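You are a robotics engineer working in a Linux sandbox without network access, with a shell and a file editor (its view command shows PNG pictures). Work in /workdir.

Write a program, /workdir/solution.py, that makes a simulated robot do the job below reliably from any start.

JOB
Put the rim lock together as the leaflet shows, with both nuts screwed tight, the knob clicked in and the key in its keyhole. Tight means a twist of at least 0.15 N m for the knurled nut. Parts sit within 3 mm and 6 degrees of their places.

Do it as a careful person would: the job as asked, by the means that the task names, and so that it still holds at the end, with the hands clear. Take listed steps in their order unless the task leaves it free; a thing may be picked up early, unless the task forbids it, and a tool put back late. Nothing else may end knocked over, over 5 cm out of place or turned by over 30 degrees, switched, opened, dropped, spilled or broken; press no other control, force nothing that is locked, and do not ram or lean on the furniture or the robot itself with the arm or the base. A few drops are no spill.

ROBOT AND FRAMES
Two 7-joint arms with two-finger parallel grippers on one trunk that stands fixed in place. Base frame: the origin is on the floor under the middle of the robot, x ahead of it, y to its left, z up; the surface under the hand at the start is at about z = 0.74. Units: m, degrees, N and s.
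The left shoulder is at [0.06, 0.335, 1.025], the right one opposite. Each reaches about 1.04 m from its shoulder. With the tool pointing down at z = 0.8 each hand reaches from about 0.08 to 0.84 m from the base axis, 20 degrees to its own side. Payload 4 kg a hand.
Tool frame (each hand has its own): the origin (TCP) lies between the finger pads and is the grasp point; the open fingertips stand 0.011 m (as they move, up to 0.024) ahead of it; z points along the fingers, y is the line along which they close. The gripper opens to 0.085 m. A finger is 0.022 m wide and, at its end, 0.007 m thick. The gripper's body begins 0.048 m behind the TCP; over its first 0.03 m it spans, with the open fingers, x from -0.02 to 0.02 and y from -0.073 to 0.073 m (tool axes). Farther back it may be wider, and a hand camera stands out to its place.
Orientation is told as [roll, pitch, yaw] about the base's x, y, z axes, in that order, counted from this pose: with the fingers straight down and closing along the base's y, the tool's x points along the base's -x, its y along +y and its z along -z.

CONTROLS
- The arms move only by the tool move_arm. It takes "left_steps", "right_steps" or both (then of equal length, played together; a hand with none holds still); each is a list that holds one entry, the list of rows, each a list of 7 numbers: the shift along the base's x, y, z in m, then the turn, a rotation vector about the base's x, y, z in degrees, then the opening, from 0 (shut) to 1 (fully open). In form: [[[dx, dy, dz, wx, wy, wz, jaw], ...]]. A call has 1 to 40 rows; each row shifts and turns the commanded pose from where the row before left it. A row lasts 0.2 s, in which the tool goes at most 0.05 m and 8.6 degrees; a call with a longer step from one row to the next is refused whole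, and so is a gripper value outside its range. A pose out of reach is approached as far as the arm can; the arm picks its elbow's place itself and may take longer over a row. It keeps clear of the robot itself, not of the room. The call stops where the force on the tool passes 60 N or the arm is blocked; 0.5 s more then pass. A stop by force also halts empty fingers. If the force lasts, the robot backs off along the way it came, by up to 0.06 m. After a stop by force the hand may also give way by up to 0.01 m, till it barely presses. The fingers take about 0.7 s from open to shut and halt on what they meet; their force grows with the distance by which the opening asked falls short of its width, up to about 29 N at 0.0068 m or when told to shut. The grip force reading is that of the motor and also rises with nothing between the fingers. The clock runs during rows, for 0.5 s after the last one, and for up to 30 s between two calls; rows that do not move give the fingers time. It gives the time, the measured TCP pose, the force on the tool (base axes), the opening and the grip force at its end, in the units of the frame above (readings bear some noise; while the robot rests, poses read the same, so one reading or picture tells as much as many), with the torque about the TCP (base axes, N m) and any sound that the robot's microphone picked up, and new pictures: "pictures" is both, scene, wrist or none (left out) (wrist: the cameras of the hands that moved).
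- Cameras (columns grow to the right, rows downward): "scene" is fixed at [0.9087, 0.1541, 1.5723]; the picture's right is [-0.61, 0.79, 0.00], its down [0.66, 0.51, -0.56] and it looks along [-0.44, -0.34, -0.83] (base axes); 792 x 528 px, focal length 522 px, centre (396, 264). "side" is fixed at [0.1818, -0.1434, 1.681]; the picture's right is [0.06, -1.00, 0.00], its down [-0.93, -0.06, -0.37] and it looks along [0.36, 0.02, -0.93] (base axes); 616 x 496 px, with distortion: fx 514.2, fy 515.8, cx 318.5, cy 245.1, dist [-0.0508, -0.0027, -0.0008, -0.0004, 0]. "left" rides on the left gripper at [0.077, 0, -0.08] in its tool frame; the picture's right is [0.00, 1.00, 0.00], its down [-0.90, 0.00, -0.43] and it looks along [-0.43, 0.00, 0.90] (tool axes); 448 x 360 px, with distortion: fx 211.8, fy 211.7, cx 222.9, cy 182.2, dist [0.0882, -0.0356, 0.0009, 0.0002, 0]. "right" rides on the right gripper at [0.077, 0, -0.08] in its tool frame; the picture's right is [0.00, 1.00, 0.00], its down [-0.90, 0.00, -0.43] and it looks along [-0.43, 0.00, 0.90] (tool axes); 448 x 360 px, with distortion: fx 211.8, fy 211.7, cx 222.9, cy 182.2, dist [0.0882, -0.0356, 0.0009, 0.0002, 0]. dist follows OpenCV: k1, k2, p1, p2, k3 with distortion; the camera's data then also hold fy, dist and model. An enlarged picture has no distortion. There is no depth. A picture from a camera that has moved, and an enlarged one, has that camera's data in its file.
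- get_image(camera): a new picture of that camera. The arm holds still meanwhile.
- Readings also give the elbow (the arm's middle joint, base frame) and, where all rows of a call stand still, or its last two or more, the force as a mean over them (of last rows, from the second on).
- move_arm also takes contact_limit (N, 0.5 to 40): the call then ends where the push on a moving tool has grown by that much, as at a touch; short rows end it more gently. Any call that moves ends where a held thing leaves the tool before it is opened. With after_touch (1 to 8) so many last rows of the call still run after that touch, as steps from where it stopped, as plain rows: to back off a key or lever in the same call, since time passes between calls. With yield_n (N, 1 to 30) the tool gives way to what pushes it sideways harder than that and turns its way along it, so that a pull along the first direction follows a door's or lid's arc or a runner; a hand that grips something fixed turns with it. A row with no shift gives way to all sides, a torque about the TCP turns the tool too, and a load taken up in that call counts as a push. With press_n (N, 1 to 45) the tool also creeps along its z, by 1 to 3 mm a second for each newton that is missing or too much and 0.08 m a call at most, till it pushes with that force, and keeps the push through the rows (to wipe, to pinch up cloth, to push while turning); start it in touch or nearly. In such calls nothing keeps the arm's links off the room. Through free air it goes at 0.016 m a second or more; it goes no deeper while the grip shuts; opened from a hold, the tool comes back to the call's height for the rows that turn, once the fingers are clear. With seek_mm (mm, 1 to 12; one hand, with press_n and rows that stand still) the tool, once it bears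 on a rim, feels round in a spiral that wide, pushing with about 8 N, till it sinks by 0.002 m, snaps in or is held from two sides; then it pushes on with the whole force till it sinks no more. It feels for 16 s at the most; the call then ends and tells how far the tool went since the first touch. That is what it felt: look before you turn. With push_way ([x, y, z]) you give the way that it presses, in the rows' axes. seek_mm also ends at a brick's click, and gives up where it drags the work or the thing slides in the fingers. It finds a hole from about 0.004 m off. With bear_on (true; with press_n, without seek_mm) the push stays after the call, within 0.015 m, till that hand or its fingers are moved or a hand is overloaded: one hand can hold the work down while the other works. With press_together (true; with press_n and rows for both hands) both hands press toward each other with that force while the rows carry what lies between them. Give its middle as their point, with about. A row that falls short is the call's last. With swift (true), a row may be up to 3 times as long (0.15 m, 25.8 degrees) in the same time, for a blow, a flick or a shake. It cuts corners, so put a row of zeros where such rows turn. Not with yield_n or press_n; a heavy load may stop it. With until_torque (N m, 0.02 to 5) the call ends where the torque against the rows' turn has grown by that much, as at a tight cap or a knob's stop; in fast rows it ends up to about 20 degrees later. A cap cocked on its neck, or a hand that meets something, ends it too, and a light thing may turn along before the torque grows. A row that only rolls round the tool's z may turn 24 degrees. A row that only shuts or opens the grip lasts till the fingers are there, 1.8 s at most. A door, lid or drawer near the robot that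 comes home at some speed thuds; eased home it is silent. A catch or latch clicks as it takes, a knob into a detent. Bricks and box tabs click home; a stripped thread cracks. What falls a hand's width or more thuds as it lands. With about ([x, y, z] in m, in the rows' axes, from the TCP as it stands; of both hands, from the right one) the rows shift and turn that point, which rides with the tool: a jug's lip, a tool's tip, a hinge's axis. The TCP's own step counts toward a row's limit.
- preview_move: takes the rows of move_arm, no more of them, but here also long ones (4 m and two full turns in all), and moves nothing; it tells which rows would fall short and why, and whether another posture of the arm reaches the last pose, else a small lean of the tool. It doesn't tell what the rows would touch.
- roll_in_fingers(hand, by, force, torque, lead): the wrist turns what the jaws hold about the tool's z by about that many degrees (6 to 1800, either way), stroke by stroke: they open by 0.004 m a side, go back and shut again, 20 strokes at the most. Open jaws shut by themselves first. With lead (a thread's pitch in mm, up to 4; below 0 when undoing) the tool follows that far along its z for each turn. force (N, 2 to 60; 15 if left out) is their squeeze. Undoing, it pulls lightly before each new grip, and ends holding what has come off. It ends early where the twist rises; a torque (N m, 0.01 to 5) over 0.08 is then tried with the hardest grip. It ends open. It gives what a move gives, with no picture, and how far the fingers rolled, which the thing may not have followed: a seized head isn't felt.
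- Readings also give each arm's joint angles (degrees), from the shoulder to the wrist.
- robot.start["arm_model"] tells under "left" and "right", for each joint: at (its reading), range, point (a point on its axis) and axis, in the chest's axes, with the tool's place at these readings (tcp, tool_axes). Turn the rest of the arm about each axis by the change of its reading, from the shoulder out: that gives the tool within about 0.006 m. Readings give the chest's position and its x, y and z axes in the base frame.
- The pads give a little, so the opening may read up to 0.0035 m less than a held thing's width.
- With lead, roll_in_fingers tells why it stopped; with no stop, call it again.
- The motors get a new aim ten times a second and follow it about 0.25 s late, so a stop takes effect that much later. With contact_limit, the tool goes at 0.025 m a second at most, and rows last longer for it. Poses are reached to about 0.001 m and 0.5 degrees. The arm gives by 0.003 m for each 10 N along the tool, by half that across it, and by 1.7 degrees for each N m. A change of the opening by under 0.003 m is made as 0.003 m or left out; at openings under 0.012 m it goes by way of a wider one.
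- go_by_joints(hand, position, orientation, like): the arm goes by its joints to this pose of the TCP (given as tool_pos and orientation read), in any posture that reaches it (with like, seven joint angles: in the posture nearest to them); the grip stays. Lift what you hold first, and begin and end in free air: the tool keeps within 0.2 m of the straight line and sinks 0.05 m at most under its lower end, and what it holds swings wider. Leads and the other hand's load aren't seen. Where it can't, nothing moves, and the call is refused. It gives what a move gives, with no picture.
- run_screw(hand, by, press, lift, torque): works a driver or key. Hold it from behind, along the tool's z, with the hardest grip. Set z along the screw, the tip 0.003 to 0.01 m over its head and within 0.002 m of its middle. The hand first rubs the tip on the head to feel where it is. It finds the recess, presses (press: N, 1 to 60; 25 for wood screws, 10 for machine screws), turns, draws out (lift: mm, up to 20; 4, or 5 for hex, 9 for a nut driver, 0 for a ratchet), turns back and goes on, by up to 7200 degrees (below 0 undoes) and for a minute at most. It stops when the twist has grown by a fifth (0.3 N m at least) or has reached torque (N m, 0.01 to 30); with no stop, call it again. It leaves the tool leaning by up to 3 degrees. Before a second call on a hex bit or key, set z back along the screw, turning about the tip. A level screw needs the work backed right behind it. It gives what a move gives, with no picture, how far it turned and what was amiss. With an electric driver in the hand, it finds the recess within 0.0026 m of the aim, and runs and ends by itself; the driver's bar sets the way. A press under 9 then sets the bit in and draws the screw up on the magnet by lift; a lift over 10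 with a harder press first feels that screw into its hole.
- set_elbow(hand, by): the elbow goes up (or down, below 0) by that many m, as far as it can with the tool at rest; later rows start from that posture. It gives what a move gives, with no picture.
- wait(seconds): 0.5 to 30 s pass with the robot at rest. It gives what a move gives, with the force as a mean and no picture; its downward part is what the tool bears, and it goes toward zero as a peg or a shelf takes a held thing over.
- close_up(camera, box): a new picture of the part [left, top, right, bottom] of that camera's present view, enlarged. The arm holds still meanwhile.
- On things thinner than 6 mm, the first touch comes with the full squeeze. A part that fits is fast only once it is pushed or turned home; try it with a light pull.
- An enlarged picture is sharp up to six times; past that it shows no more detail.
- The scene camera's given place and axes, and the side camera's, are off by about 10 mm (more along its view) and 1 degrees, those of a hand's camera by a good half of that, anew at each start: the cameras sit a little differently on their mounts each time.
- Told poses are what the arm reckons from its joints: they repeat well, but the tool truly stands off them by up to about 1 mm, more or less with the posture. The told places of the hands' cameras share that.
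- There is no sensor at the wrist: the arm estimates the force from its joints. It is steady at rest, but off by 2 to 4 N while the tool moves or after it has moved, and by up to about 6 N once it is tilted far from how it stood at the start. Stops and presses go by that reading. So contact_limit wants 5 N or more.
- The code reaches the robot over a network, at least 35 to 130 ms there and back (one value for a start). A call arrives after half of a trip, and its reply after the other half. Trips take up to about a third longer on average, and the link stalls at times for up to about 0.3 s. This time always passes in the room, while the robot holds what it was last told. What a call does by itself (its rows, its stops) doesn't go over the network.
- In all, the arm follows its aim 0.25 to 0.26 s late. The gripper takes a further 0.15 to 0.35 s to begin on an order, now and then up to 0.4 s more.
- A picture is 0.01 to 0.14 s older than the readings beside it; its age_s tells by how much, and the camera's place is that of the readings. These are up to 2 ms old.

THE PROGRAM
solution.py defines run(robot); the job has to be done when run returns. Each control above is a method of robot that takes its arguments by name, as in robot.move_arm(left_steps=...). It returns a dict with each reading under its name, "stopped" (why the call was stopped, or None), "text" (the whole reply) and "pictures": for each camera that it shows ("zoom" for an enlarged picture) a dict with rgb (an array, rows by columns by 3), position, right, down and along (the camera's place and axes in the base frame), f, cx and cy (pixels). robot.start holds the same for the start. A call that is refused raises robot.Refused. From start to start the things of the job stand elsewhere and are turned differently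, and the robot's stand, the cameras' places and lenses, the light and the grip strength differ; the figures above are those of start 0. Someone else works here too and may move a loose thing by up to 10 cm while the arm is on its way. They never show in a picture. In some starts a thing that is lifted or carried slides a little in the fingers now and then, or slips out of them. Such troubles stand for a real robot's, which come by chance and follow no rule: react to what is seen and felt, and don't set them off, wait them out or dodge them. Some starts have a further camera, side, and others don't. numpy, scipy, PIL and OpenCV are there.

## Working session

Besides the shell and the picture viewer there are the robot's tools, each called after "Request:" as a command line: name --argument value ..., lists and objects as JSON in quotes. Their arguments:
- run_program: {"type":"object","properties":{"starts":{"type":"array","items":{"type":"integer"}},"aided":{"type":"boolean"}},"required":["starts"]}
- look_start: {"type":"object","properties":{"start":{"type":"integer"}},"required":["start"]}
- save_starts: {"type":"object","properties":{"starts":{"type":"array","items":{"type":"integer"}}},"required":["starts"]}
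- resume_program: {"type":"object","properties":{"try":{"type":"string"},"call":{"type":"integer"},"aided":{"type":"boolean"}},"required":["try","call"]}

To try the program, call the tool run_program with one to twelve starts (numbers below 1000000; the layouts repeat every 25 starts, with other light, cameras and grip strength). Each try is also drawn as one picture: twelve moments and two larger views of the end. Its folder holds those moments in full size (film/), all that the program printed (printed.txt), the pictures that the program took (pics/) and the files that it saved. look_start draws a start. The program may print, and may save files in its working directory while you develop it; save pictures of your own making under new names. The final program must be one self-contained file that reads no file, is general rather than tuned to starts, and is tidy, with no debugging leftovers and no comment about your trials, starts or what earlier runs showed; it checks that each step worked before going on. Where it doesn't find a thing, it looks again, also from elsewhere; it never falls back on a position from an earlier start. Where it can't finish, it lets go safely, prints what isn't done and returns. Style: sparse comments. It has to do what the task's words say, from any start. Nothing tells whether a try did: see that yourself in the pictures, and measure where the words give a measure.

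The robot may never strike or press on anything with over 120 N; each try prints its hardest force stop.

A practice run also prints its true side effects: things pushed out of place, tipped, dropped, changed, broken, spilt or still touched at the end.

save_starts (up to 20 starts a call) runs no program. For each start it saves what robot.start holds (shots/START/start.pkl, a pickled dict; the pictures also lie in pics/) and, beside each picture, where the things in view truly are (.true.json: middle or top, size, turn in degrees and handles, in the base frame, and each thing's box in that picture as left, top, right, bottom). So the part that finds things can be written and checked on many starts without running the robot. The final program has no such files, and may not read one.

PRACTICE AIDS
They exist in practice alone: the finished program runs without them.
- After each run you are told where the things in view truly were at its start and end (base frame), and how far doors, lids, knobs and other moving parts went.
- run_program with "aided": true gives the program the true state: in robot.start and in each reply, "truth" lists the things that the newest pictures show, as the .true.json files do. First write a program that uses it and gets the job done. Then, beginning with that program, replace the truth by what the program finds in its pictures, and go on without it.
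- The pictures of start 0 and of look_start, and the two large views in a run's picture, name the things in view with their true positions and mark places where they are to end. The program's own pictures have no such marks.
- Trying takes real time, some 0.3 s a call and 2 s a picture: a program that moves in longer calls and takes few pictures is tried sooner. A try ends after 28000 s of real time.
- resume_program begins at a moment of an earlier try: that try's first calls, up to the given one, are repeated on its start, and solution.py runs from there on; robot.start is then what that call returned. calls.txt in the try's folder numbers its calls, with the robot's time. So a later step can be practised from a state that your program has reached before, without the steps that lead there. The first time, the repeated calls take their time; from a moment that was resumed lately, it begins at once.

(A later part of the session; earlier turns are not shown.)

```bash
cd /workdir; ls; wc -l src/*.py; cat src/k_job.py
```

```text
__pycache__
base0.py
build
data
dev.py
devhook.py
kin0.py
kin1.py
pics
py
runs
shots
show.py
solution.py
src
src_v1
start0
tmp
tools.py
truths.py
   80 src/a_geom.py
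  141 src/b_mesh.py
  157 src/c_shapes.py
  206 src/d_fit.py
  105 src/e_find.py
  174 src/f_arm.py
   46 src/g_terrain.py
  112 src/h_parts.py
  274 src/i_bench.py
   59 src/j_plan.py
  424 src/k_job.py
 1778 total
# Moving parts.

class Hands(Bench):
    held = None

    def goals(self, part):
        return np.array([self.case @ pose(UP * part.drop) @ part.goal @ twin for twin in part.twins])

    def plan_home(self, part, T):
        return plan_move(self.arms, self.terrain, part, T, self.goals(part), True)

    def free_spots(self, part):
        """Places on the bare bench with room all round, the handiest first."""
        grid = np.array([self.spot(u, v) for u in range(-220, 241, 20) for v in range(-210, 121, 20)])
        radii = np.arange(0.01, part.shape.radius + 0.045, 0.01)
        rings = np.array([ring(circle(0, 0, r, 32), 0) for r in radii])
        clear = (self.terrain.height(grid[:, None, None] + rings) < BENCH + MM).all(2).cumprod(1).sum(1)
        cost = len(radii) - clear + 12 * np.abs(grid[:, 0] - 0.48) + 3 * np.linalg.norm(grid - part.centre, axis=1)
        spots = []
        for k in np.argsort(cost):
            if 0.01 * clear[k] >= part.shape.radius - 0.015 and all(np.linalg.norm(grid[k] - s) > 0.09 for s in spots):
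                spots.append(grid[k] * [1, 1, 0] + UP * BENCH)
        return spots[:3]

    def resting_places(self, part):
        """Sets of poses in which to leave the part, best first: the right way up, about to fall that way, or not."""
        if part is self.key:
            yield np.array([part.holder])
            ways = [[(rest, 0) for rest in part.rests[1:]]]
        else:
            ways = [[(rest, 0)] for rest in part.rests]
            if part.T[2, 2] < 0.5 and not part.rolls and part is not self.follower:
                ways.insert(1, [(np.array(up), lift * MM) for side in (-1, 1)
                                for up, lift in (((0.95 * side, 0, 0.31), 0), ((0, 0.59 * side, 0.81), 16))])
        for way, spot in itertools.product(ways, self.free_spots(part)):
            yield np.array([pose(spot + UP * lift, turn(UP, a)) @ part.lying(up)
                            for up, lift in way for a in range(0, 360, 30)])

    def plan_aside(self, part):
        """A move to a free place, and whether the part can go from there to its goal."""
        fallback = None
        for targets in self.resting_places(part):
            if fallback and targets[0, 2, :3] @ fallback.target[2, :3] < 0.99:
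                break
            while len(targets):
                plan = plan_move(self.arms, self.terrain, part, part.T, targets, False)
                if plan is None or plan.cost > 8:
                    plan = plan_move(self.arms, self.terrain, part, part.T, targets, False, (0, -20, 20, -40, 40))
                if plan is None:
                    break
                fallback = fallback or plan
                onward = self.plan_home(part, plan.target)
                if onward and onward.cost < 6:
                    return plan, True
                targets = targets[np.abs(targets - plan.target).max((1, 2)) > 0.6]
        return fallback, False

    def grasp(self, part, plan):
        """Shuts the fingers on the part."""
        arm, others = plan.arm, self.near(part)
        self.map()
        self.travel(arm, part.T @ plan.approach @ pose(-UP * HOVER))
        arm.open(plan.opening)
        view = arm.photo(around(part.points, 6 * MM), 3)
        T, score = fit(part.shape, part.T, [view], (1.3, 1.3, 0.3, 0.5, 0.5, 1.5), others)
        off = np.linalg.norm(apply(T, part.shape.centre) - part.centre)
        LOG(' hover',round(score,2),(apply(T,part.shape.centre)-part.centre)*1e3,round(angle(inv(part.T)@T),1))  # dev
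        part.T = T
        DUMP('hover '+part.name,view,self)  # dev
        part.tried.append(plan.grip)
        if score < 0.36 or off > 3.5 * MM:
            raise Trouble(f'the {part.name} is not where it was')
        tool = T @ plan.approach
        along = tool[:3, 2]
        arm.move(pose(-along * 0.03) @ tool)
        if arm.feel(along * 0.0303):
            short = along @ (tool - arm.T)[:3, 3]
            LOG('   short',short*1e3)  # dev
            if short > 2 * MM:
                arm.shift(-along * (HOVER - short))
                raise Trouble(f'the fingers met something above the {part.name}')
            arm.shift(-along * 1.2 * MM)
        arm.open(0)
        self.held = inv(arm.T) @ tool @ inv(plan.grip)
        self.held[1, 3] = inv(plan.grip)[1, 3]
        part.T = arm.T @ self.held
        LOG(' closed',round(arm.width,1),plan.width,untwist(inv(tool)@arm.T)*np.repeat([1e3,57.3],3))  # dev
        self.map(part)
        if not 0.5 * plan.width - 1.8 < arm.width < plan.width + 3:
            self.let_go(arm, plan.opening)
            raise Trouble(f'the {part.name} was not gripped')

    def lift(self, part, plan):
        for height, step in (0.012, 4), (0.02, 5):
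            stopped = plan.arm.shift(UP * height, step, contact_limit=14)
            self.check_hold(part, plan)
            if stopped:
                plan.arm.feel(UP * (part.T @ plan.grip - plan.arm.T)[2, 3])
                self.let_go(plan.arm, plan.opening)
                raise Trouble(f'the {part.name} does not come free')

    def let_go(self, arm, opening):
        self.held = None
        arm.open(opening)
        arm.shift(-arm.aim[:3, 2] * 0.015, 5)
        arm.move(arm.raised(arm.aim, HOVER - 0.015))

    def release(self, part, plan):
        """Opens no wider than there is room for."""
        part.T = plan.arm.T @ self.held
        roomy = (w for w in plan.width + np.array([9, 5]) if self.terrain.crowding(plan.arm.T, w) < 2)
        self.let_go(plan.arm, next(roomy, plan.width + 3))

    def check_hold(self, part, plan):
        if plan.arm.width < 0.5 * plan.width - 1.8:
            T, self.held = plan.arm.T @ self.held, None
            part.T = pose(-UP * max(self.terrain.fall(apply(T, part.shape.points[:800])), 0)) @ T
            raise Trouble(f'the {part.name} slipped out of the fingers')

    def fit_case(self, view, case, *extra):
        """Where the case is by this one view; the arm's reckoning is not quite the same in any two postures."""
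        model = self.closed_shape if self.cover.placed else self.case_shape
        others = [(p.shape, case @ inv(self.case) @ p.T) for p in self.parts if p.placed and p is not self.cover]
        seen, score = fit(model, case, [view], (1, 1, 0.5, 0.12, 0.12, 0.3), [*others, *extra], most=500)
        LOG(' case',round(score,2),untwist(inv(case)@seen)*np.repeat([1e3,57.3],3))  # dev
        return seen if score > 0.35 else case

    def measure(self, part, plan, case=None):
        """Finds how the part sits in the hand and, if one is given, corrects the case's pose by the same picture."""
        arm, model = plan.arm, part.shape
        wanted = around(apply(arm.T @ self.held, model.points[:800]), 8 * MM)
        if case is not None:
            wanted = np.r_[wanted, np.clip(around(apply(plan.target, model.centre), 0.045),
                                           *around(apply(case, self.case_shape.corners), 0)[[0, -1]])]
        view = arm.photo(wanted, 2.6)
        self.check_hold(part, plan)
        options = dict(held=True, rounds=4, most=400)
        found, score = fit(model, self.held, [view], (0.6, 0.3, 0.15, 0.4, 1.2, 0.6), **options)
        for slid in (3, 1, 2, 2, 6, 3), (7, 1.5, 5, 4, 16, 6):
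            T, support = fit(model, self.held, [view], slid, **options)
            moved_by = np.linalg.norm(apply(T, model.corners) - apply(found, model.corners), axis=1).max()
            LOG('   slid',round(score,2),round(support,2),round(moved_by*1e3,2))  # dev
            if support > score + (0.01 if moved_by > 1.6 * MM else 0.06):
                found, score = T, support
            if score > 0.6:
                break
        LOG(' held',round(score,2),(apply(found,model.centre)-apply(self.held,model.centre))*1e3,untwist(found@inv(self.held))[3:]*57.3)  # dev
        if case is not None:
            case = self.fit_case(view, case, (model, arm.T @ found))
        DUMP('held '+part.name,view,local=case,held=(self.parts.index(part),found))  # dev
        if score > 0.33:
            self.held = found
        elif case is not None:
            raise Trouble(f'the {part.name} is not seen in the hand')
        return case

    def carry(self, part, plan, target):
        """Brings the part to just above target, clear of everything; returns that height."""
        load = apply(self.held, part.shape.points[:600])
        points = np.concatenate([*hand_points(round(plan.width)), load])
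        tool = target @ inv(self.held)
        height = next((h for h in np.arange(0.015, 0.2, 0.002)
                       if self.terrain.airy(pose(UP * h) @ tool, points, 7 * MM)), 0.2)
        for _ in range(3):
            stopped = self.travel(plan.arm, pose(UP * height) @ tool, load)
            self.check_hold(part, plan)
            if not stopped:
                return height
        raise Trouble(f'the {part.name} could not be carried')

    def set_down(self, part, plan, target):
        arm = plan.arm
        height = self.carry(part, plan, target)
        self.measure(part, plan)
        tool = target @ inv(self.held)
        if np.isinf(arm.strain(tool)):
            tool = pose(-UP * height) @ arm.aim
        arm.move(pose(UP * height) @ tool, 5)
        arm.feel(-UP * (height + 2 * MM), 2)
        self.check_hold(part, plan)
        self.release(part, plan)

    def insert(self, part, plan):
        """Lowers the part into its place and keeps hold of it."""
        arm, lead_in = plan.arm, pose(X * part.lead_in)
        seat = lead_in @ inv(self.case) @ plan.target
        height = self.carry(part, plan, self.case @ seat)
        case = self.measure(part, plan, self.case)

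        def tool(above, tweak=np.eye(4)):
            T = pose(UP * above) @ case @ tweak @ seat @ inv(self.held)
            if np.isinf(arm.strain(T)) or angle(plan.grip @ self.held) > (4 if part in self.nuts else 14):
                raise Trouble(f'the {part.name} has turned in the fingers')
            return T

        if height > part.entry + 4 * MM:
            arm.move(tool(height), 5)
            if arm.feel(UP * (part.entry - height)):
                arm.shift(UP * 4 * MM)
        middle = pose(part.goal[:3, 3])
        for x, y, yaw in (0, 0, 0), (0, 0, 0), (0.6, 0.7, 8), (-0.6, -0.7, -8), (0.6, -0.7, 16), (-0.6, 0.7, -16):
            tweak = middle @ at(x, y, 0, yaw * (part is self.knob)) @ inv(middle)
            if 'OFFSET' in globals():tweak=at(*OFFSET.get(part.name,()))@tweak  # dev
            arm.move(tool(part.entry), 3)
            case = self.measure(part, plan, case)
            aim = tool(0, tweak)
            arm.move(pose(UP * part.entry) @ aim, 3)
            if part not in self.nuts:
                arm.trim(pose(UP * part.entry) @ aim, self.held[:3, 3])
            short = self.lower(part, plan, aim)
            if short < part.proud:
                if part.lead_in:
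                    arm.shift(UP * 1.2 * MM - case[:3, 0] * part.lead_in, 1)
                return
            arm.shift(UP * (part.entry - short), 3)
        raise Trouble(f'the {part.name} does not go in')

    def lower(self, part, plan, tool):
        """Goes down till the part bears on something, and feels for a peg's hole; returns how far it falls short."""
        arm, past = plan.arm, (not part.drop) * 2 * MM
        for may_seek in part.peg, False:
            touched = arm.feel(UP * (tool[2, 3] - past - arm.aim[2, 3]), 2)
            self.check_hold(part, plan)
            short = arm.T[2, 3] - tool[2, 3]
            LOG(' down',bool(touched),'short %.2f'%(short*1e3),'miss',(apply(arm.T,self.held[:3,3])-apply(tool,self.held[:3,3]))[:2]*1e3,'F',arm.force)  # dev
            if not (may_seek and touched and short > (1.2 * MM if part is self.follower else part.proud - 0.6 * MM)):
                break
            arm.press(8, seek_mm=2.5)
        return short


# The job.

class Job(Hands):
    def misfit(self, part):
        """How far the part is from its goal: across and in height (mm), and in turn (degrees)."""
        T = inv(self.case) @ part.T
        shift = (apply(T, part.shape.centre) - apply(part.goal, part.shape.centre)) / MM
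        if part is self.spring:
            shift[0] /= 2
        skew = angle(inv(part.goal) @ T)
        if part.rolls:
            cosine = T[:3, 2] @ part.goal[:3, 2]
            skew = np.degrees(np.arccos(min(1, abs(cosine) if part is self.spring else cosine)))
        LOG(' misfit',part.name,shift,round(skew,1))  # dev
        return np.hypot(*shift[:2]), shift[2], skew

    def seated(self, part, views):
        """Whether these views show the part in its place."""
        guess = min((self.case @ part.goal @ twin for twin in part.twins), key=lambda T: angle(inv(T) @ part.T))
        part.placed, others = False, self.near(part)
        for view in views:
            view.T = self.case @ inv(self.fit_case(view, self.case, (part.shape, guess))) @ view.T
        guesses = [guess, part.T] + [guess @ A for A in part.alikes if part is not self.knob]
        part.T, score = likeliest(fit(part.shape, T, views, (1.2, 1.2, 0.6 * len(views), 1.5, 1.5, 2), others, play=0.15)
                                  for T in guesses)
        for v in views:DUMP('seated '+part.name,v,self)  # dev
        across, height, skew = self.misfit(part)
        LOG(' seated',round(score,2))  # dev
        return score > 0.36 and across < 2 and abs(height) < 1.8 and skew < 5

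    def review(self, part):
        self.map()
        return self.seated(part, self.close_looks(part, 0.03))

    def confirm(self, part, arm):
        """Looks from where the hand is and, if that leaves a doubt, from two other sides."""
        return self.seated(part, [arm.photo(around(part.points, 0.025), 2.6)]) or self.review(part)

    def tighten(self, part, plan):
        """Screws the nut down; true if its twist rose with the nut on the cover."""
        arm = plan.arm
        for _ in range(5):
            stopped = arm.roll(1800, TIGHT)
            height = (arm.T @ self.held - self.case @ part.goal)[2, 3]
            LOG('   height',height*1e3)  # dev
            if stopped or height < -4 * MM:
                break
        self.release(part, plan)
        return 'torque asked' in stopped

    def click(self, part):
        """Presses the knob home with shut fingers; true once it has been heard to snap in."""
        self.map()
        top = apply(part.T, UP * part.shape.hi[2])
        poses = np.array([pose(top, turn(UP, yaw) @ turn(Y, tilt) @ DOWNWARD) @ pose(-UP * (tip(0) + 25) * MM)
                          for yaw in range(0, 360, 30) for tilt in (0, -8, 8)])
        costs = [arm.strain(poses) + 8 * awkwardness(poses) + arm.parked for arm in self.arms]
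        arm = self.go_to_see([(cost, arm, T) for arm, row in zip(self.arms, costs) for cost, T in zip(row, poses)
                              if np.isfinite(cost)], gap=0)
        arm.open(0)
        if arm.feel(arm.aim[:3, 2] * 0.032, 2):
            for force in 28, 38:
                arm.press(force)
                if self.snapped():
                    break
        arm.move(arm.raised(arm.aim, HOVER), 5)
        return arm

    def snapped(self):
        return any(sound in arm.heard for arm in self.arms for sound in ('snap', 'click'))

    def in_the_way(self, other, part):
        """Whether a loose part lies in the case, or under any of this one's place."""
        u, v, _ = apply(inv(self.case), other.centre) / MM
        room = np.concatenate([apply(self.case @ pose(X * x) @ part.goal, part.shape.points) for x in (0, part.lead_in)])
        return (abs(u) < 73 and abs(v) < 50) or Terrain([(other.shape, other.T)], 0).gap(room, 5) < 2 * MM

    def transfer(self, part, plan, final):
        """Takes the part to the plan's target; if that fails with the part in hand, it goes back where it lay."""
        LOG('PLAN' if final else 'ASIDE',part.name,plan.arm.side,round(plan.cost,1),'open',plan.width,round(plan.opening,1),'tilts',round(180-lean(part.T@plan.approach)),round(180-lean(plan.target@plan.grip)),'skew',round(angle(inv(plan.grip)@plan.approach)),'to',apply(inv(self.case)@plan.target,part.shape.centre)*1e3,plan.target[2,:3])  # dev
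        self.grasp(part, plan)
        origin = part.T
        try:
            self.lift(part, plan)
            if final:
                self.insert(part, plan)
            else:
                self.set_down(part, plan, plan.target)
        except Trouble:
            if self.held is not None:
                self.set_down(part, plan, origin)
            raise

    def clear_away(self, part):
        self.locate(part)
        self.map(part)
        plan, _ = self.plan_aside(part)
        if plan is None:
            raise Trouble(f'the {part.name} is in the way and cannot be gripped')
        self.transfer(part, plan, False)

    def plan_or_prepare(self, part):
        """A plan that takes the part to its goal; or None, after a move that should make one possible."""
        for other in self.loose(part):
            if self.in_the_way(other, part):
                return self.clear_away(other)
        self.map(part)
        plan = self.plan_home(part, part.T)
        if plan and plan.cost < 7:
            return plan
        aside, helps = self.plan_aside(part)
        if helps and (plan is None or aside.cost < plan.cost - 2):
            return self.transfer(part, aside, False)
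        if plan:
            return plan
        for other in self.loose(part):
            self.map(part, other)
            close = np.linalg.norm(other.centre - part.centre) < 0.12
            if self.plan_home(part, part.T) or close and aside is None and self.plan_aside(part)[0]:
                return self.clear_away(other)
        if aside is None:
            raise Trouble(f'there is no way to grip the {part.name}')
        return self.transfer(part, aside, False)

    def install(self, part):
        """One try at one step of the leaflet; true if the step is done."""
        self.locate(part)
        across, height, skew = self.misfit(part)
        started = across < 3 and skew < 7 and height < (9 if part in self.nuts else 4.5)
        if started and part not in self.nuts and part is not self.knob and self.review(part):
            return True
        if part is self.knob and started:
            arm = self.click(part)
            return self.confirm(part, arm) and (self.snapped() or part.attempts > 3)
        plan = self.plan_or_prepare(part)
        if plan is None:
            return False
        if part is self.knob:
            for arm in self.arms:
                arm.heard = ''
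        if started and part in self.nuts:
            self.grasp(part, plan)
        else:
            self.transfer(part, plan, True)
        if part in self.nuts:
            tight = self.tighten(part, plan)
            return self.confirm(part, plan.arm) and tight
        self.release(part, plan)
        if part is self.knob:
            arm = self.click(part)
            return self.confirm(part, arm) and self.snapped()
        return self.confirm(part, plan.arm)

    def assemble(self):
        while part := next((p for p in self.parts if not p.placed), None):
            SAVE(self,part.name)  # dev
            part.attempts += 1
            if part.attempts > 9:
                raise Trouble(f'the {part.name} could not be put in its place')
            try:
                part.placed = self.install(part)
                if part.placed:
                    for earlier in self.looked_over_after(part):
                        earlier.placed = self.review(earlier)
            except Trouble as trouble:
                print(f'Trying again: {trouble}.')

    def looked_over_after(self, part):
        """The parts that lie loose in the case and may have been shifted by then."""
        return {'latch bolt': [self.spring], 'blued lever': self.parts[:3]}.get(part.name, [])

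    def stand_clear(self):
        for arm in self.arms:
            if self.held is not None and not arm.parked:
                arm.feel(-UP * 0.15, 2)
                self.let_go(arm, arm.width + 10)
        self.map() if self.fixtures else None
        for arm in self.arms:
            self.park(arm)


def run(robot):
    robot=_Count(robot,globals().get('CALL',0))  # dev
    job = Job(robot)
    try:
        if 'RESUME' in globals():job=RESTORE(robot,RESUME);job.get_bearings=lambda:0  # dev
        job.get_bearings()
        job.assemble()
    except (Trouble, robot.Refused) as trouble:
        print(f'Giving up: {trouble}.')
    job.stand_clear()
    undone = [part.name for part in job.parts if not part.placed]
    print('Not in place: ' + ', '.join(undone) + '.' if undone else 'The lock is assembled.')
```

```bash
cd /workdir; cat src/a_geom.py src/b_mesh.py src/c_shapes.py
```

```text
"""Assembles the rim lock: finds each part by fitting its edges to hand-camera pictures, then places it."""
import collections
import functools
import itertools

import cv2
import numpy as np
from scipy import ndimage
from scipy.optimize import least_squares
from scipy.spatial.transform import Rotation

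MM, BENCH = 1e-3, 0.74
X, Y, UP = np.eye(3)


# Rigid motions, as 4 x 4 matrices.

def pose(p=(0, 0, 0), R=np.eye(3)):
    T = np.eye(4)
    T[:3, :3], T[:3, 3] = R, p
    return T


def turn(axis, degrees):
    return Rotation.from_rotvec(unit(np.array(axis, float)) * degrees, degrees=True).as_matrix()


def at(x=0, y=0, z=0, yaw=0):
    return pose(np.array([x, y, z]) * MM, turn(UP, yaw))


def inv(T):
    return pose(-T[:3, :3].T @ T[:3, 3], T[:3, :3].T)


def apply(T, pts):
    return np.asarray(pts) @ T[:3, :3].T + T[:3, 3]


def unit(v):
    return v / (np.linalg.norm(v, axis=-1, keepdims=True) + 1e-12)


def twist(x):
    return pose(x[:3], Rotation.from_rotvec(x[3:]).as_matrix())


def untwist(T):
    return np.r_[T[:3, 3], Rotation.from_matrix(T[:3, :3]).as_rotvec()]


def angle(R):
    return np.degrees(Rotation.from_matrix(R[:3, :3]).magnitude())


def heading(T):
    return np.degrees(np.arctan2(T[1, 0], T[0, 0]))


def lean(T):
    return np.degrees(np.arccos(np.clip(T[2, 2], -1, 1)))


def wrap(a, period=360):
    return (a + period / 2) % period - period / 2


def swing(a, b):
    """The smallest rotation that takes direction a to direction b."""
    axis = np.cross(a, b)
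    return turn(axis + 1e-9 * Y, np.degrees(np.arctan2(np.linalg.norm(axis), np.dot(a, b))))


def around(points, margin):
    """The corners of the upright box that holds these points with a margin at the sides."""
    points = np.atleast_2d(points)
    grow = np.array([margin, margin, 0])
    return np.array(list(itertools.product(*zip(points.min(0) - grow, points.max(0) + grow))))


# Shapes, in mm. A solid is a stack of rings; a model is a list of solids.

DARK, STEEL, BRASS, BLUE, WOOD = range(5)


def circle(x, y, r, n=24):
    a = np.arange(n) * 2 * np.pi / n
    return np.c_[x + r * np.cos(a), y + r * np.sin(a)]


def rect(x0, x1, y0, y1):
    return np.array([[x0, y0], [x1, y0], [x1, y1], [x0, y1]], float)


def ring(outline, z):
    return np.c_[outline, np.full(len(outline), z)]


def prism(colour, outline, z0, z1, *holes):
    loops = [np.array(outline, float)] + [np.array(h, float)[::-1] for h in holes]
    return colour, [np.array([ring(o, z0), ring(o, z1)]) for o in loops]


def box(colour, x0, x1, y0, y1, z0, z1, *holes):
    return prism(colour, rect(x0, x1, y0, y1), z0, z1, *holes)


def lathe(colour, x, y, profile, *holes, n=24):
    bores = prism(colour, [], profile[0][1], profile[-1][1], *holes)[1][1:] if holes else []
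    return colour, [np.array([ring(circle(x, y, r, n), z) for r, z in profile])] + bores


def wire(colour, path, r, across):
    t = unit(np.gradient(path, axis=0))
    a = unit(np.cross(t, across))
    c = circle(0, 0, r, 12)
    return colour, [path[:, None] + c[:, :1] * a[:, None] + c[:, 1:] * np.cross(t, a)[:, None]]


def moved(solid, T):
    return solid[0], [apply(T, r * MM) / MM for r in solid[1]]


class Model:
    """Faces for ray casting, and points along every edge that can show in a picture."""

    def __init__(self, solids, spacing=0.8):
        self.solids, self.faces = [], []
        edges = []
        for colour, stacks in solids:
            stacks = [s * MM for s in stacks]
            caps = [unit(np.cross(r, np.roll(r, -1, 0)).sum(0)) for r in (stacks[0][0], stacks[0][-1])]
            caps[0] = -caps[0]
            tris, normals, signs, starts = [], [], [], []
            for s in stacks:
                nxt = np.roll(s, -1, 1)
                n = unit(np.cross(nxt[1:] - s[:-1], s[1:] - nxt[:-1]))
                around = np.concatenate([np.broadcast_to(caps[0], n[:1].shape), n,
                                         np.broadcast_to(caps[1], n[:1].shape)])
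                for e in ((s, nxt, around[:-1], around[1:]), (s[:-1], s[1:], np.roll(n, 1, 1), n)):
                    edges.append(np.stack(e, 2).reshape(-1, 4, 3))
                quads = np.stack([s[:-1], nxt[:-1], nxt[1:], s[:-1], nxt[1:], s[1:]], 2).reshape(-1, 3, 3)
                starts += range(len(signs), len(signs) + len(quads), 2)
                tris.append(quads)
                normals += list(n.reshape(-1, 3))
                signs += [1] * len(quads)
            self.faces += [stacks[0][[0, -1]], tris[0]]
            for end, n in zip((0, -1), caps):
                rim = np.concatenate([np.stack([s[end], np.roll(s[end], -1, 0)], 1) for s in stacks])
                hub = np.broadcast_to(stacks[0][end].mean(0), (len(rim), 1, 3))
                area = np.cross(rim[:, 0] - hub[:, 0], rim[:, 1] - hub[:, 0]) @ n
                starts.append(len(signs))
                tris.append(np.concatenate([hub, rim], 1))
                normals.append(n)
                signs += list(np.sign(area) * (1 if end else -1))
            tris = np.concatenate(tris)
            lo, hi = tris.min((0, 1)), tris.max((0, 1))
            self.solids.append((colour, tris, np.array(signs, np.int8), np.array(starts), np.array(normals), lo, hi))
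        self.edges = np.concatenate(edges)
        a, b, n1, n2 = self.edges.transpose(1, 0, 2)
        bend = (n1 * n2).sum(1)
        length = np.linalg.norm(b - a, axis=1)
        count = np.where((bend < 0.9999) & (length > 0.2 * MM), np.ceil(length / (spacing * MM)), 0).astype(int)
        k = np.repeat(np.arange(len(a)), count)
        order = np.random.default_rng(0).permutation(len(k))
        t = ((np.arange(len(k)) - (np.cumsum(count) - count)[k] + 0.5) / count[k])[order]
        k = k[order]
        self.edge, self.frac = k, t
        self.points = a[k] + t[:, None] * (b - a)[k]
        self.tangent, self.n1, self.n2 = unit(b - a)[k], n1[k], n2[k]
        self.sharp = bend[k] < np.cos(np.radians(38))
        self.lo = np.min([s[5] for s in self.solids], 0)
        self.hi = np.max([s[6] for s in self.solids], 0)
        self.centre = (self.lo + self.hi) / 2
        self.corners = np.array(list(itertools.product(*zip(self.lo, self.hi))))
        self.radius = np.linalg.norm(self.points - self.centre, axis=1).max()

    def cast(self, eye, rays):
        """Per ray: the first hit, in lengths of that ray, and the colour there."""
        depth, colours = np.full(len(rays), np.inf), np.full(len(rays), -1)
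        step = 1 / np.where(np.abs(rays) < 1e-12, 1e-12, rays)
        for colour, tris, signs, starts, normals, lo, hi in self.solids:
            t0, t1 = (lo - eye) * step, (hi - eye) * step
            k = np.flatnonzero(np.minimum(t0, t1).max(1) <= np.maximum(t0, t1).min(1))
            if not len(k):
                continue
            v = tris - eye
            d = rays[k].astype(np.float32)
            sides = [d @ np.cross(v[:, i - 1], v[:, i]).T.astype(np.float32) > 0 for i in range(3)]
            inside = (sides[0] == sides[1]) & (sides[1] == sides[2])
            hit = np.add.reduceat(inside * signs, starts, axis=1) > 0
            offset = (v[starts, 0] * normals).sum(1)
            i, j = np.nonzero(hit & (offset < 0))
            t = offset[j] / np.minimum((rays[k[i]] * normals[j]).sum(1), -1e-12)
            first = np.full(len(rays), np.inf)
            np.minimum.at(first, k[i], t)
            colours[first < depth] = colour
            depth = np.minimum(depth, first)
        return depth, colours

    def outline(self, eye):
        """The edge points that are creases or silhouettes as seen from eye."""
        to_eye = eye - self.points
        f1, f2 = (to_eye * self.n1).sum(1) > 0, (to_eye * self.n2).sum(1) > 0
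        return np.flatnonzero((f1 != f2) | (self.sharp & f1))


def cast(bodies, eye, rays):
    depth, colours = np.full(len(rays), np.inf), np.full(len(rays), -1)
    for model, T in bodies:
        d, c = model.cast(apply(inv(T), eye), rays @ T[:3, :3])
        colours = np.where(d < depth, c, colours)
        depth = np.minimum(depth, d)
    return depth, colours


def in_sight(bodies, eye, points, slack=0.6 * MM):
    rays = points - eye
    return cast(bodies, eye, rays)[0] > 1 - slack / np.linalg.norm(rays, axis=1)


# The kit. In the case's frame x points to the bolts' openings, y to the latch's side, and z = 0 on the bench.

FLOOR, RIM = 14.5, 36
POSTS, PINS, HUB, KEYHOLE = [(-58, -34), (58, 2)], [(0, -24), (26, -24)], (-24, 2), (16, -1)
PITCH, THREAD, TIGHT = 3.51, 1, 0.3


def case_shape(closed=False):
    inner = [(-72.1, -49.1), (72.1, -49.1), (72.1, -35.8), (75, -35.8), (75, -12.2), (72.1, -12.2), (72.1, 17.4),
             (75, 17.4), (75, 36.8), (72.1, 36.8), (72.1, 49.1), (-72.1, 49.1)]
    wall = [(75, 36.8), (75, 52), (-75, 52), (-75, -52), (75, -52), (75, -35.8), (72.1, -35.8), (72.1, -49.1),
            (-72.1, -49.1), (-72.1, 49.1), (72.1, 49.1), (72.1, 36.8)]
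    lugs = [(x, y, 20.4) for x in (-66, -46) for y in (20.1, 34.2)] + [(2.2, y, 21.5) for y in (21.1, 33.3)]
    outside = [box(WOOD, -81.8, 64.9, -65.6, 65.6, 0, 11.5),
               *[lathe(STEEL, *p, [(3, 35.8), (3, 45.2), (2, 46.3)], n=16) for p in POSTS]]
    if closed:
        return Model([*outside, box(DARK, -75, 75, -52, 52, 11.5, RIM), *[moved(s, at(z=RIM)) for s in cover_solids()]])
    return Model([
        *outside, prism(DARK, inner, 11.5, FLOOR, circle(*HUB, 6.8), circle(*KEYHOLE, 3.8)),
        prism(DARK, wall, 11.5, RIM), box(DARK, 72.1, 75, -12.2, 17.4, 11.5, RIM),
        *[lathe(DARK, *p, [(4.5, FLOOR), (4.5, 35.8)]) for p in POSTS],
        *[lathe(DARK, *p, [(3, FLOOR), (3, 28.6), (1.4, 30.7)], n=16) for p in PINS],
        lathe(DARK, -17.8, 15.6, [(2, FLOOR), (2, 21.2), (0.5, 23.2)], n=12),
        *[box(DARK, x - 2.7, x + 2.7, y - 1.4, y + 1.4, FLOOR, top) for x, y, top in lugs]])


def lever_board_shape():
    return Model([
        box(WOOD, -49.5, 49.5, -62, 62, 0, 7.6), box(WOOD, 19, 43, 4, 39.5, 7.6, 11.4, circle(31, 16, 6.7)),
        *[box(WOOD, -37, 7.4, y - 5.8, y + 5.8, 7.6, 17) for y in (0, -38)],
        *[box(WOOD, x - 2.7, x + 2.7, y - 1.4, y + 1.4, 7.6, 14) for x in (-27.2, -7.3) for y in (32.9, 46.8)]])


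def key_board_shape():
    return Model([
        box(WOOD, -49.5, 46, -61.6, 61.6, 0, 7.6),
        box(WOOD, -34, -6.2, 12.2, 39.9, 7.6, 38.7, rect(-24.9, -15.7, 21.5, 30.7)),
        box(WOOD, 13.8, 45.5, 14.2, 37.9, 7.6, 31.7, rect(22, 37.6, 22.4, 30.1)),
        *[lathe(WOOD, x, -31.8, [(2.5, 7.6), (2.5, 15), (1, 17)], n=12) for x in (-24.4, 22.5)]])


def leaflet_shape():
    """Its foot, and the lowest row of its panels."""
    lines = [(-210, 210, 0, 94), (-201, 201, 7.5, 7.6), (85, 163, 14, 76)]
    lines += [(x, x + 0.1, 7.5, 93) for x in (-201, -99, 53, 201)]
    return Model([moved(box(WOOD, *b, -0.2, 0), pose(R=turn([1, 0, 0], 62))) for b in lines], 3)


def leaflet_room():
    """Steps that hold the whole leaflet."""
    return Model([box(WOOD, -215, 215, z * 0.53 - 5, 200, 0, z + 12) for z in range(0, 270, 12)], 50)


def surroundings():
    """Room for what stands on either side of the work place, and the bench's edges."""
    return Model([box(WOOD, -700, -292, -52, 82, 0, 76), box(WOOD, -700, -305, -72, 96, 0, 25),
                  box(WOOD, -700, -297, -162, -102, 0, 50),
                  box(WOOD, -700, -430, -260, 200, 0, 60), box(WOOD, 320, 700, 200, 500, 0, 280),
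                  box(WOOD, 320, 700, -420, -275, 0, 150), box(WOOD, 258, 273, -260, 400, -1, 0),
                  box(WOOD, -700, 320, -420, -257, -1, 0)], 50)


def spring_shape():
    turns = np.linspace(-4.9, 4.9, 148)
    z = np.interp(turns, [-4.9, -4.2, 4.2, 4.9], [-15.6, -4.2 * PITCH, 4.2 * PITCH, 15.6])
    path = np.c_[4.4 * np.cos(2 * np.pi * turns), 4.4 * np.sin(2 * np.pi * turns), z]
    return Model([wire(STEEL, path, 0.55, UP)])


def latch_shape():
    bar = [(-63.8, -12.9), (-55.1, -12.9), (-55.1, -3.8), (32, -3.8), (32, 3.8), (-63.8, 3.8)]
    head = [(32, -8.7), (50.9, -8.7), (61.9, 6.6), (61.9, 8.8), (32, 8.8)]
    return Model([prism(STEEL, bar, 0, 10.4), prism(BRASS, head, 0, 14)])


def follower_shape():
    square = rect(-4.3, 4.3, -4.3, 4.3)
    return Model([lathe(BRASS, 0, 0, [(6, 0), (6, 2.7)], square),
                  lathe(BRASS, 0, 0, [(8.9, 2.7), (8.9, 19.6), (8.4, 20.3)], square),
                  box(BRASS, -3.3, 3.3, 8.2, 18.2, 2.7, 10.6)])


def dead_bolt_shape():
    return Model([box(STEEL, -9.7, 52.4, -9.8, 9.8, 0, 5.7, circle(0, 0, 3.6), circle(26, 0, 3.6)),
                  box(STEEL, 52.4, 75.8, -10.8, 10.8, 0, 14)])


def lever_shape(colour, side):
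    outline = [(-8.9, -4.8), (-8, -6.9), (-5.8, -8.2), (5.9, -9.9), (34, -9.9), (35.4, -9.4), (35.9, -7.9), (35.9, 8),
               (35.5, 9.4), (34, 9.9), (18.2, 9.9), (5.8, 7.8), (-5.4, 7.8), (-7.6, 7.1), (-8.9, 4.7)]
    gate = np.array([(12, 1.4), (22.5, 1.4), (22.5, -3.6), (29.6, -3.6), (29.6, 3.6), (23.1, 3.6), (23.1, 4.6),
                     (12, 4.6)])
    return Model([prism(colour, outline, 0, 4, circle(0, 0, 3.5), (gate * [1, side])[::side])])


def cover_solids():
    keyhole = np.r_[circle(*KEYHOLE, 3.5)[3:-2], [(18.9, -3), (28.3, -3), (28.3, 1), (18.9, 1)]]
    return [box(DARK, -75, 75, -52, 52, 0, 2, keyhole, circle(*HUB, 6.2), *[circle(*p, 3.5) for p in POSTS]),
            lathe(DARK, *HUB, [(13, 2), (13, 14)], circle(*HUB, 6.2), n=32)]


def nut_shape():
    bore = circle(0, 0, 3.1)
    return Model([lathe(BRASS, 0, 0, [(7, 0), (7, 5)], bore),
                  lathe(BRASS, 0, 0, [(12.6, 5), (12.6, 10.5), (11.6, 12.9)], bore, n=32)])


def knob_shape():
    profile = [(11, 30), (11, 34), (7.5, 37), (7.5, 44), (16, 47.3), (22, 55), (22, 61.5), (17.3, 68.5), (8, 71.4),
               (1, 72)]
    return Model([box(STEEL, -3.8, 3.8, -3.8, 3.8, 0, 30), lathe(BRASS, 0, 0, profile, n=32)])


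def key_shape():
    a = np.linspace(-np.pi / 2, 1.5 * np.pi, 25)
    return Model([lathe(STEEL, 0, 0, [(3, 0), (3, 44.1), (4, 44.8), (4, 46.7), (2.8, 50.8)], n=16),
                  box(STEEL, 2.6, 11.2, -1.5, 1.5, 4.1, 14.5),
                  wire(STEEL, np.c_[10.5 * np.cos(a), 0 * a, 59.9 + 9.3 * np.sin(a)], 2.15, [0, 1, 0])])


def tip(width):
    """How far the fingertips stand ahead of the TCP at this opening, in mm."""
    return np.sqrt(57 ** 2 - (width / 2 - 5.5) ** 2) - 32.7


def hand_blocks(width):
    w, t = width / 2, tip(width)
    right = [(-11, 11, w, w + 7, t - 38, t), (-7.5, 7.5, w + 7, w + 13.5, t - 38, t - 6.5)]
    fingers = right + [(x0, x1, -y1, -y0, z0, z1) for x0, x1, y0, y1, z0, z1 in right]
    steps = (15, w + 33, t - 55, t - 38), (20, 0.71 * w + 45, t - 72, t - 55), (20, 0.3 * w + 62, -100, t - 72)
    links = [(-x, x, -y, y, z0, z1) for x, y, z0, z1 in steps]
    rest = [(-55, 40, -42, 42, -170, -85), (57, 99, -18, 18, -125, -80), (40, 86, -45, 45, -175, -125),
            (-50, 50, -50, 50, -370, -170)]
    return fingers, links, rest


def skin(blocks, spacing):
    points = []
    for b in blocks:
        ends = np.reshape(b, (3, 2))
        grid = np.stack(np.meshgrid(*[np.linspace(lo, hi, int((hi - lo) / spacing) + 2) for lo, hi in ends]), -1)
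        points.append(grid[((grid == ends[:, 0]) | (grid == ends[:, 1])).any(-1)])
    return np.concatenate(points) * MM


@functools.cache
def hand_points(width):
    fingers, links, rest = hand_blocks(width)
    return skin(fingers, 3.5), np.r_[skin(links, 9), skin(rest, 16)]


@functools.cache
def hand_shape(width):
    fingers, links, _ = hand_blocks(width)
    return Model([box(DARK, *(np.array(b) + [-1, 1, -.3, .3, 0, 1])) for b in fingers + links], spacing=50)
```

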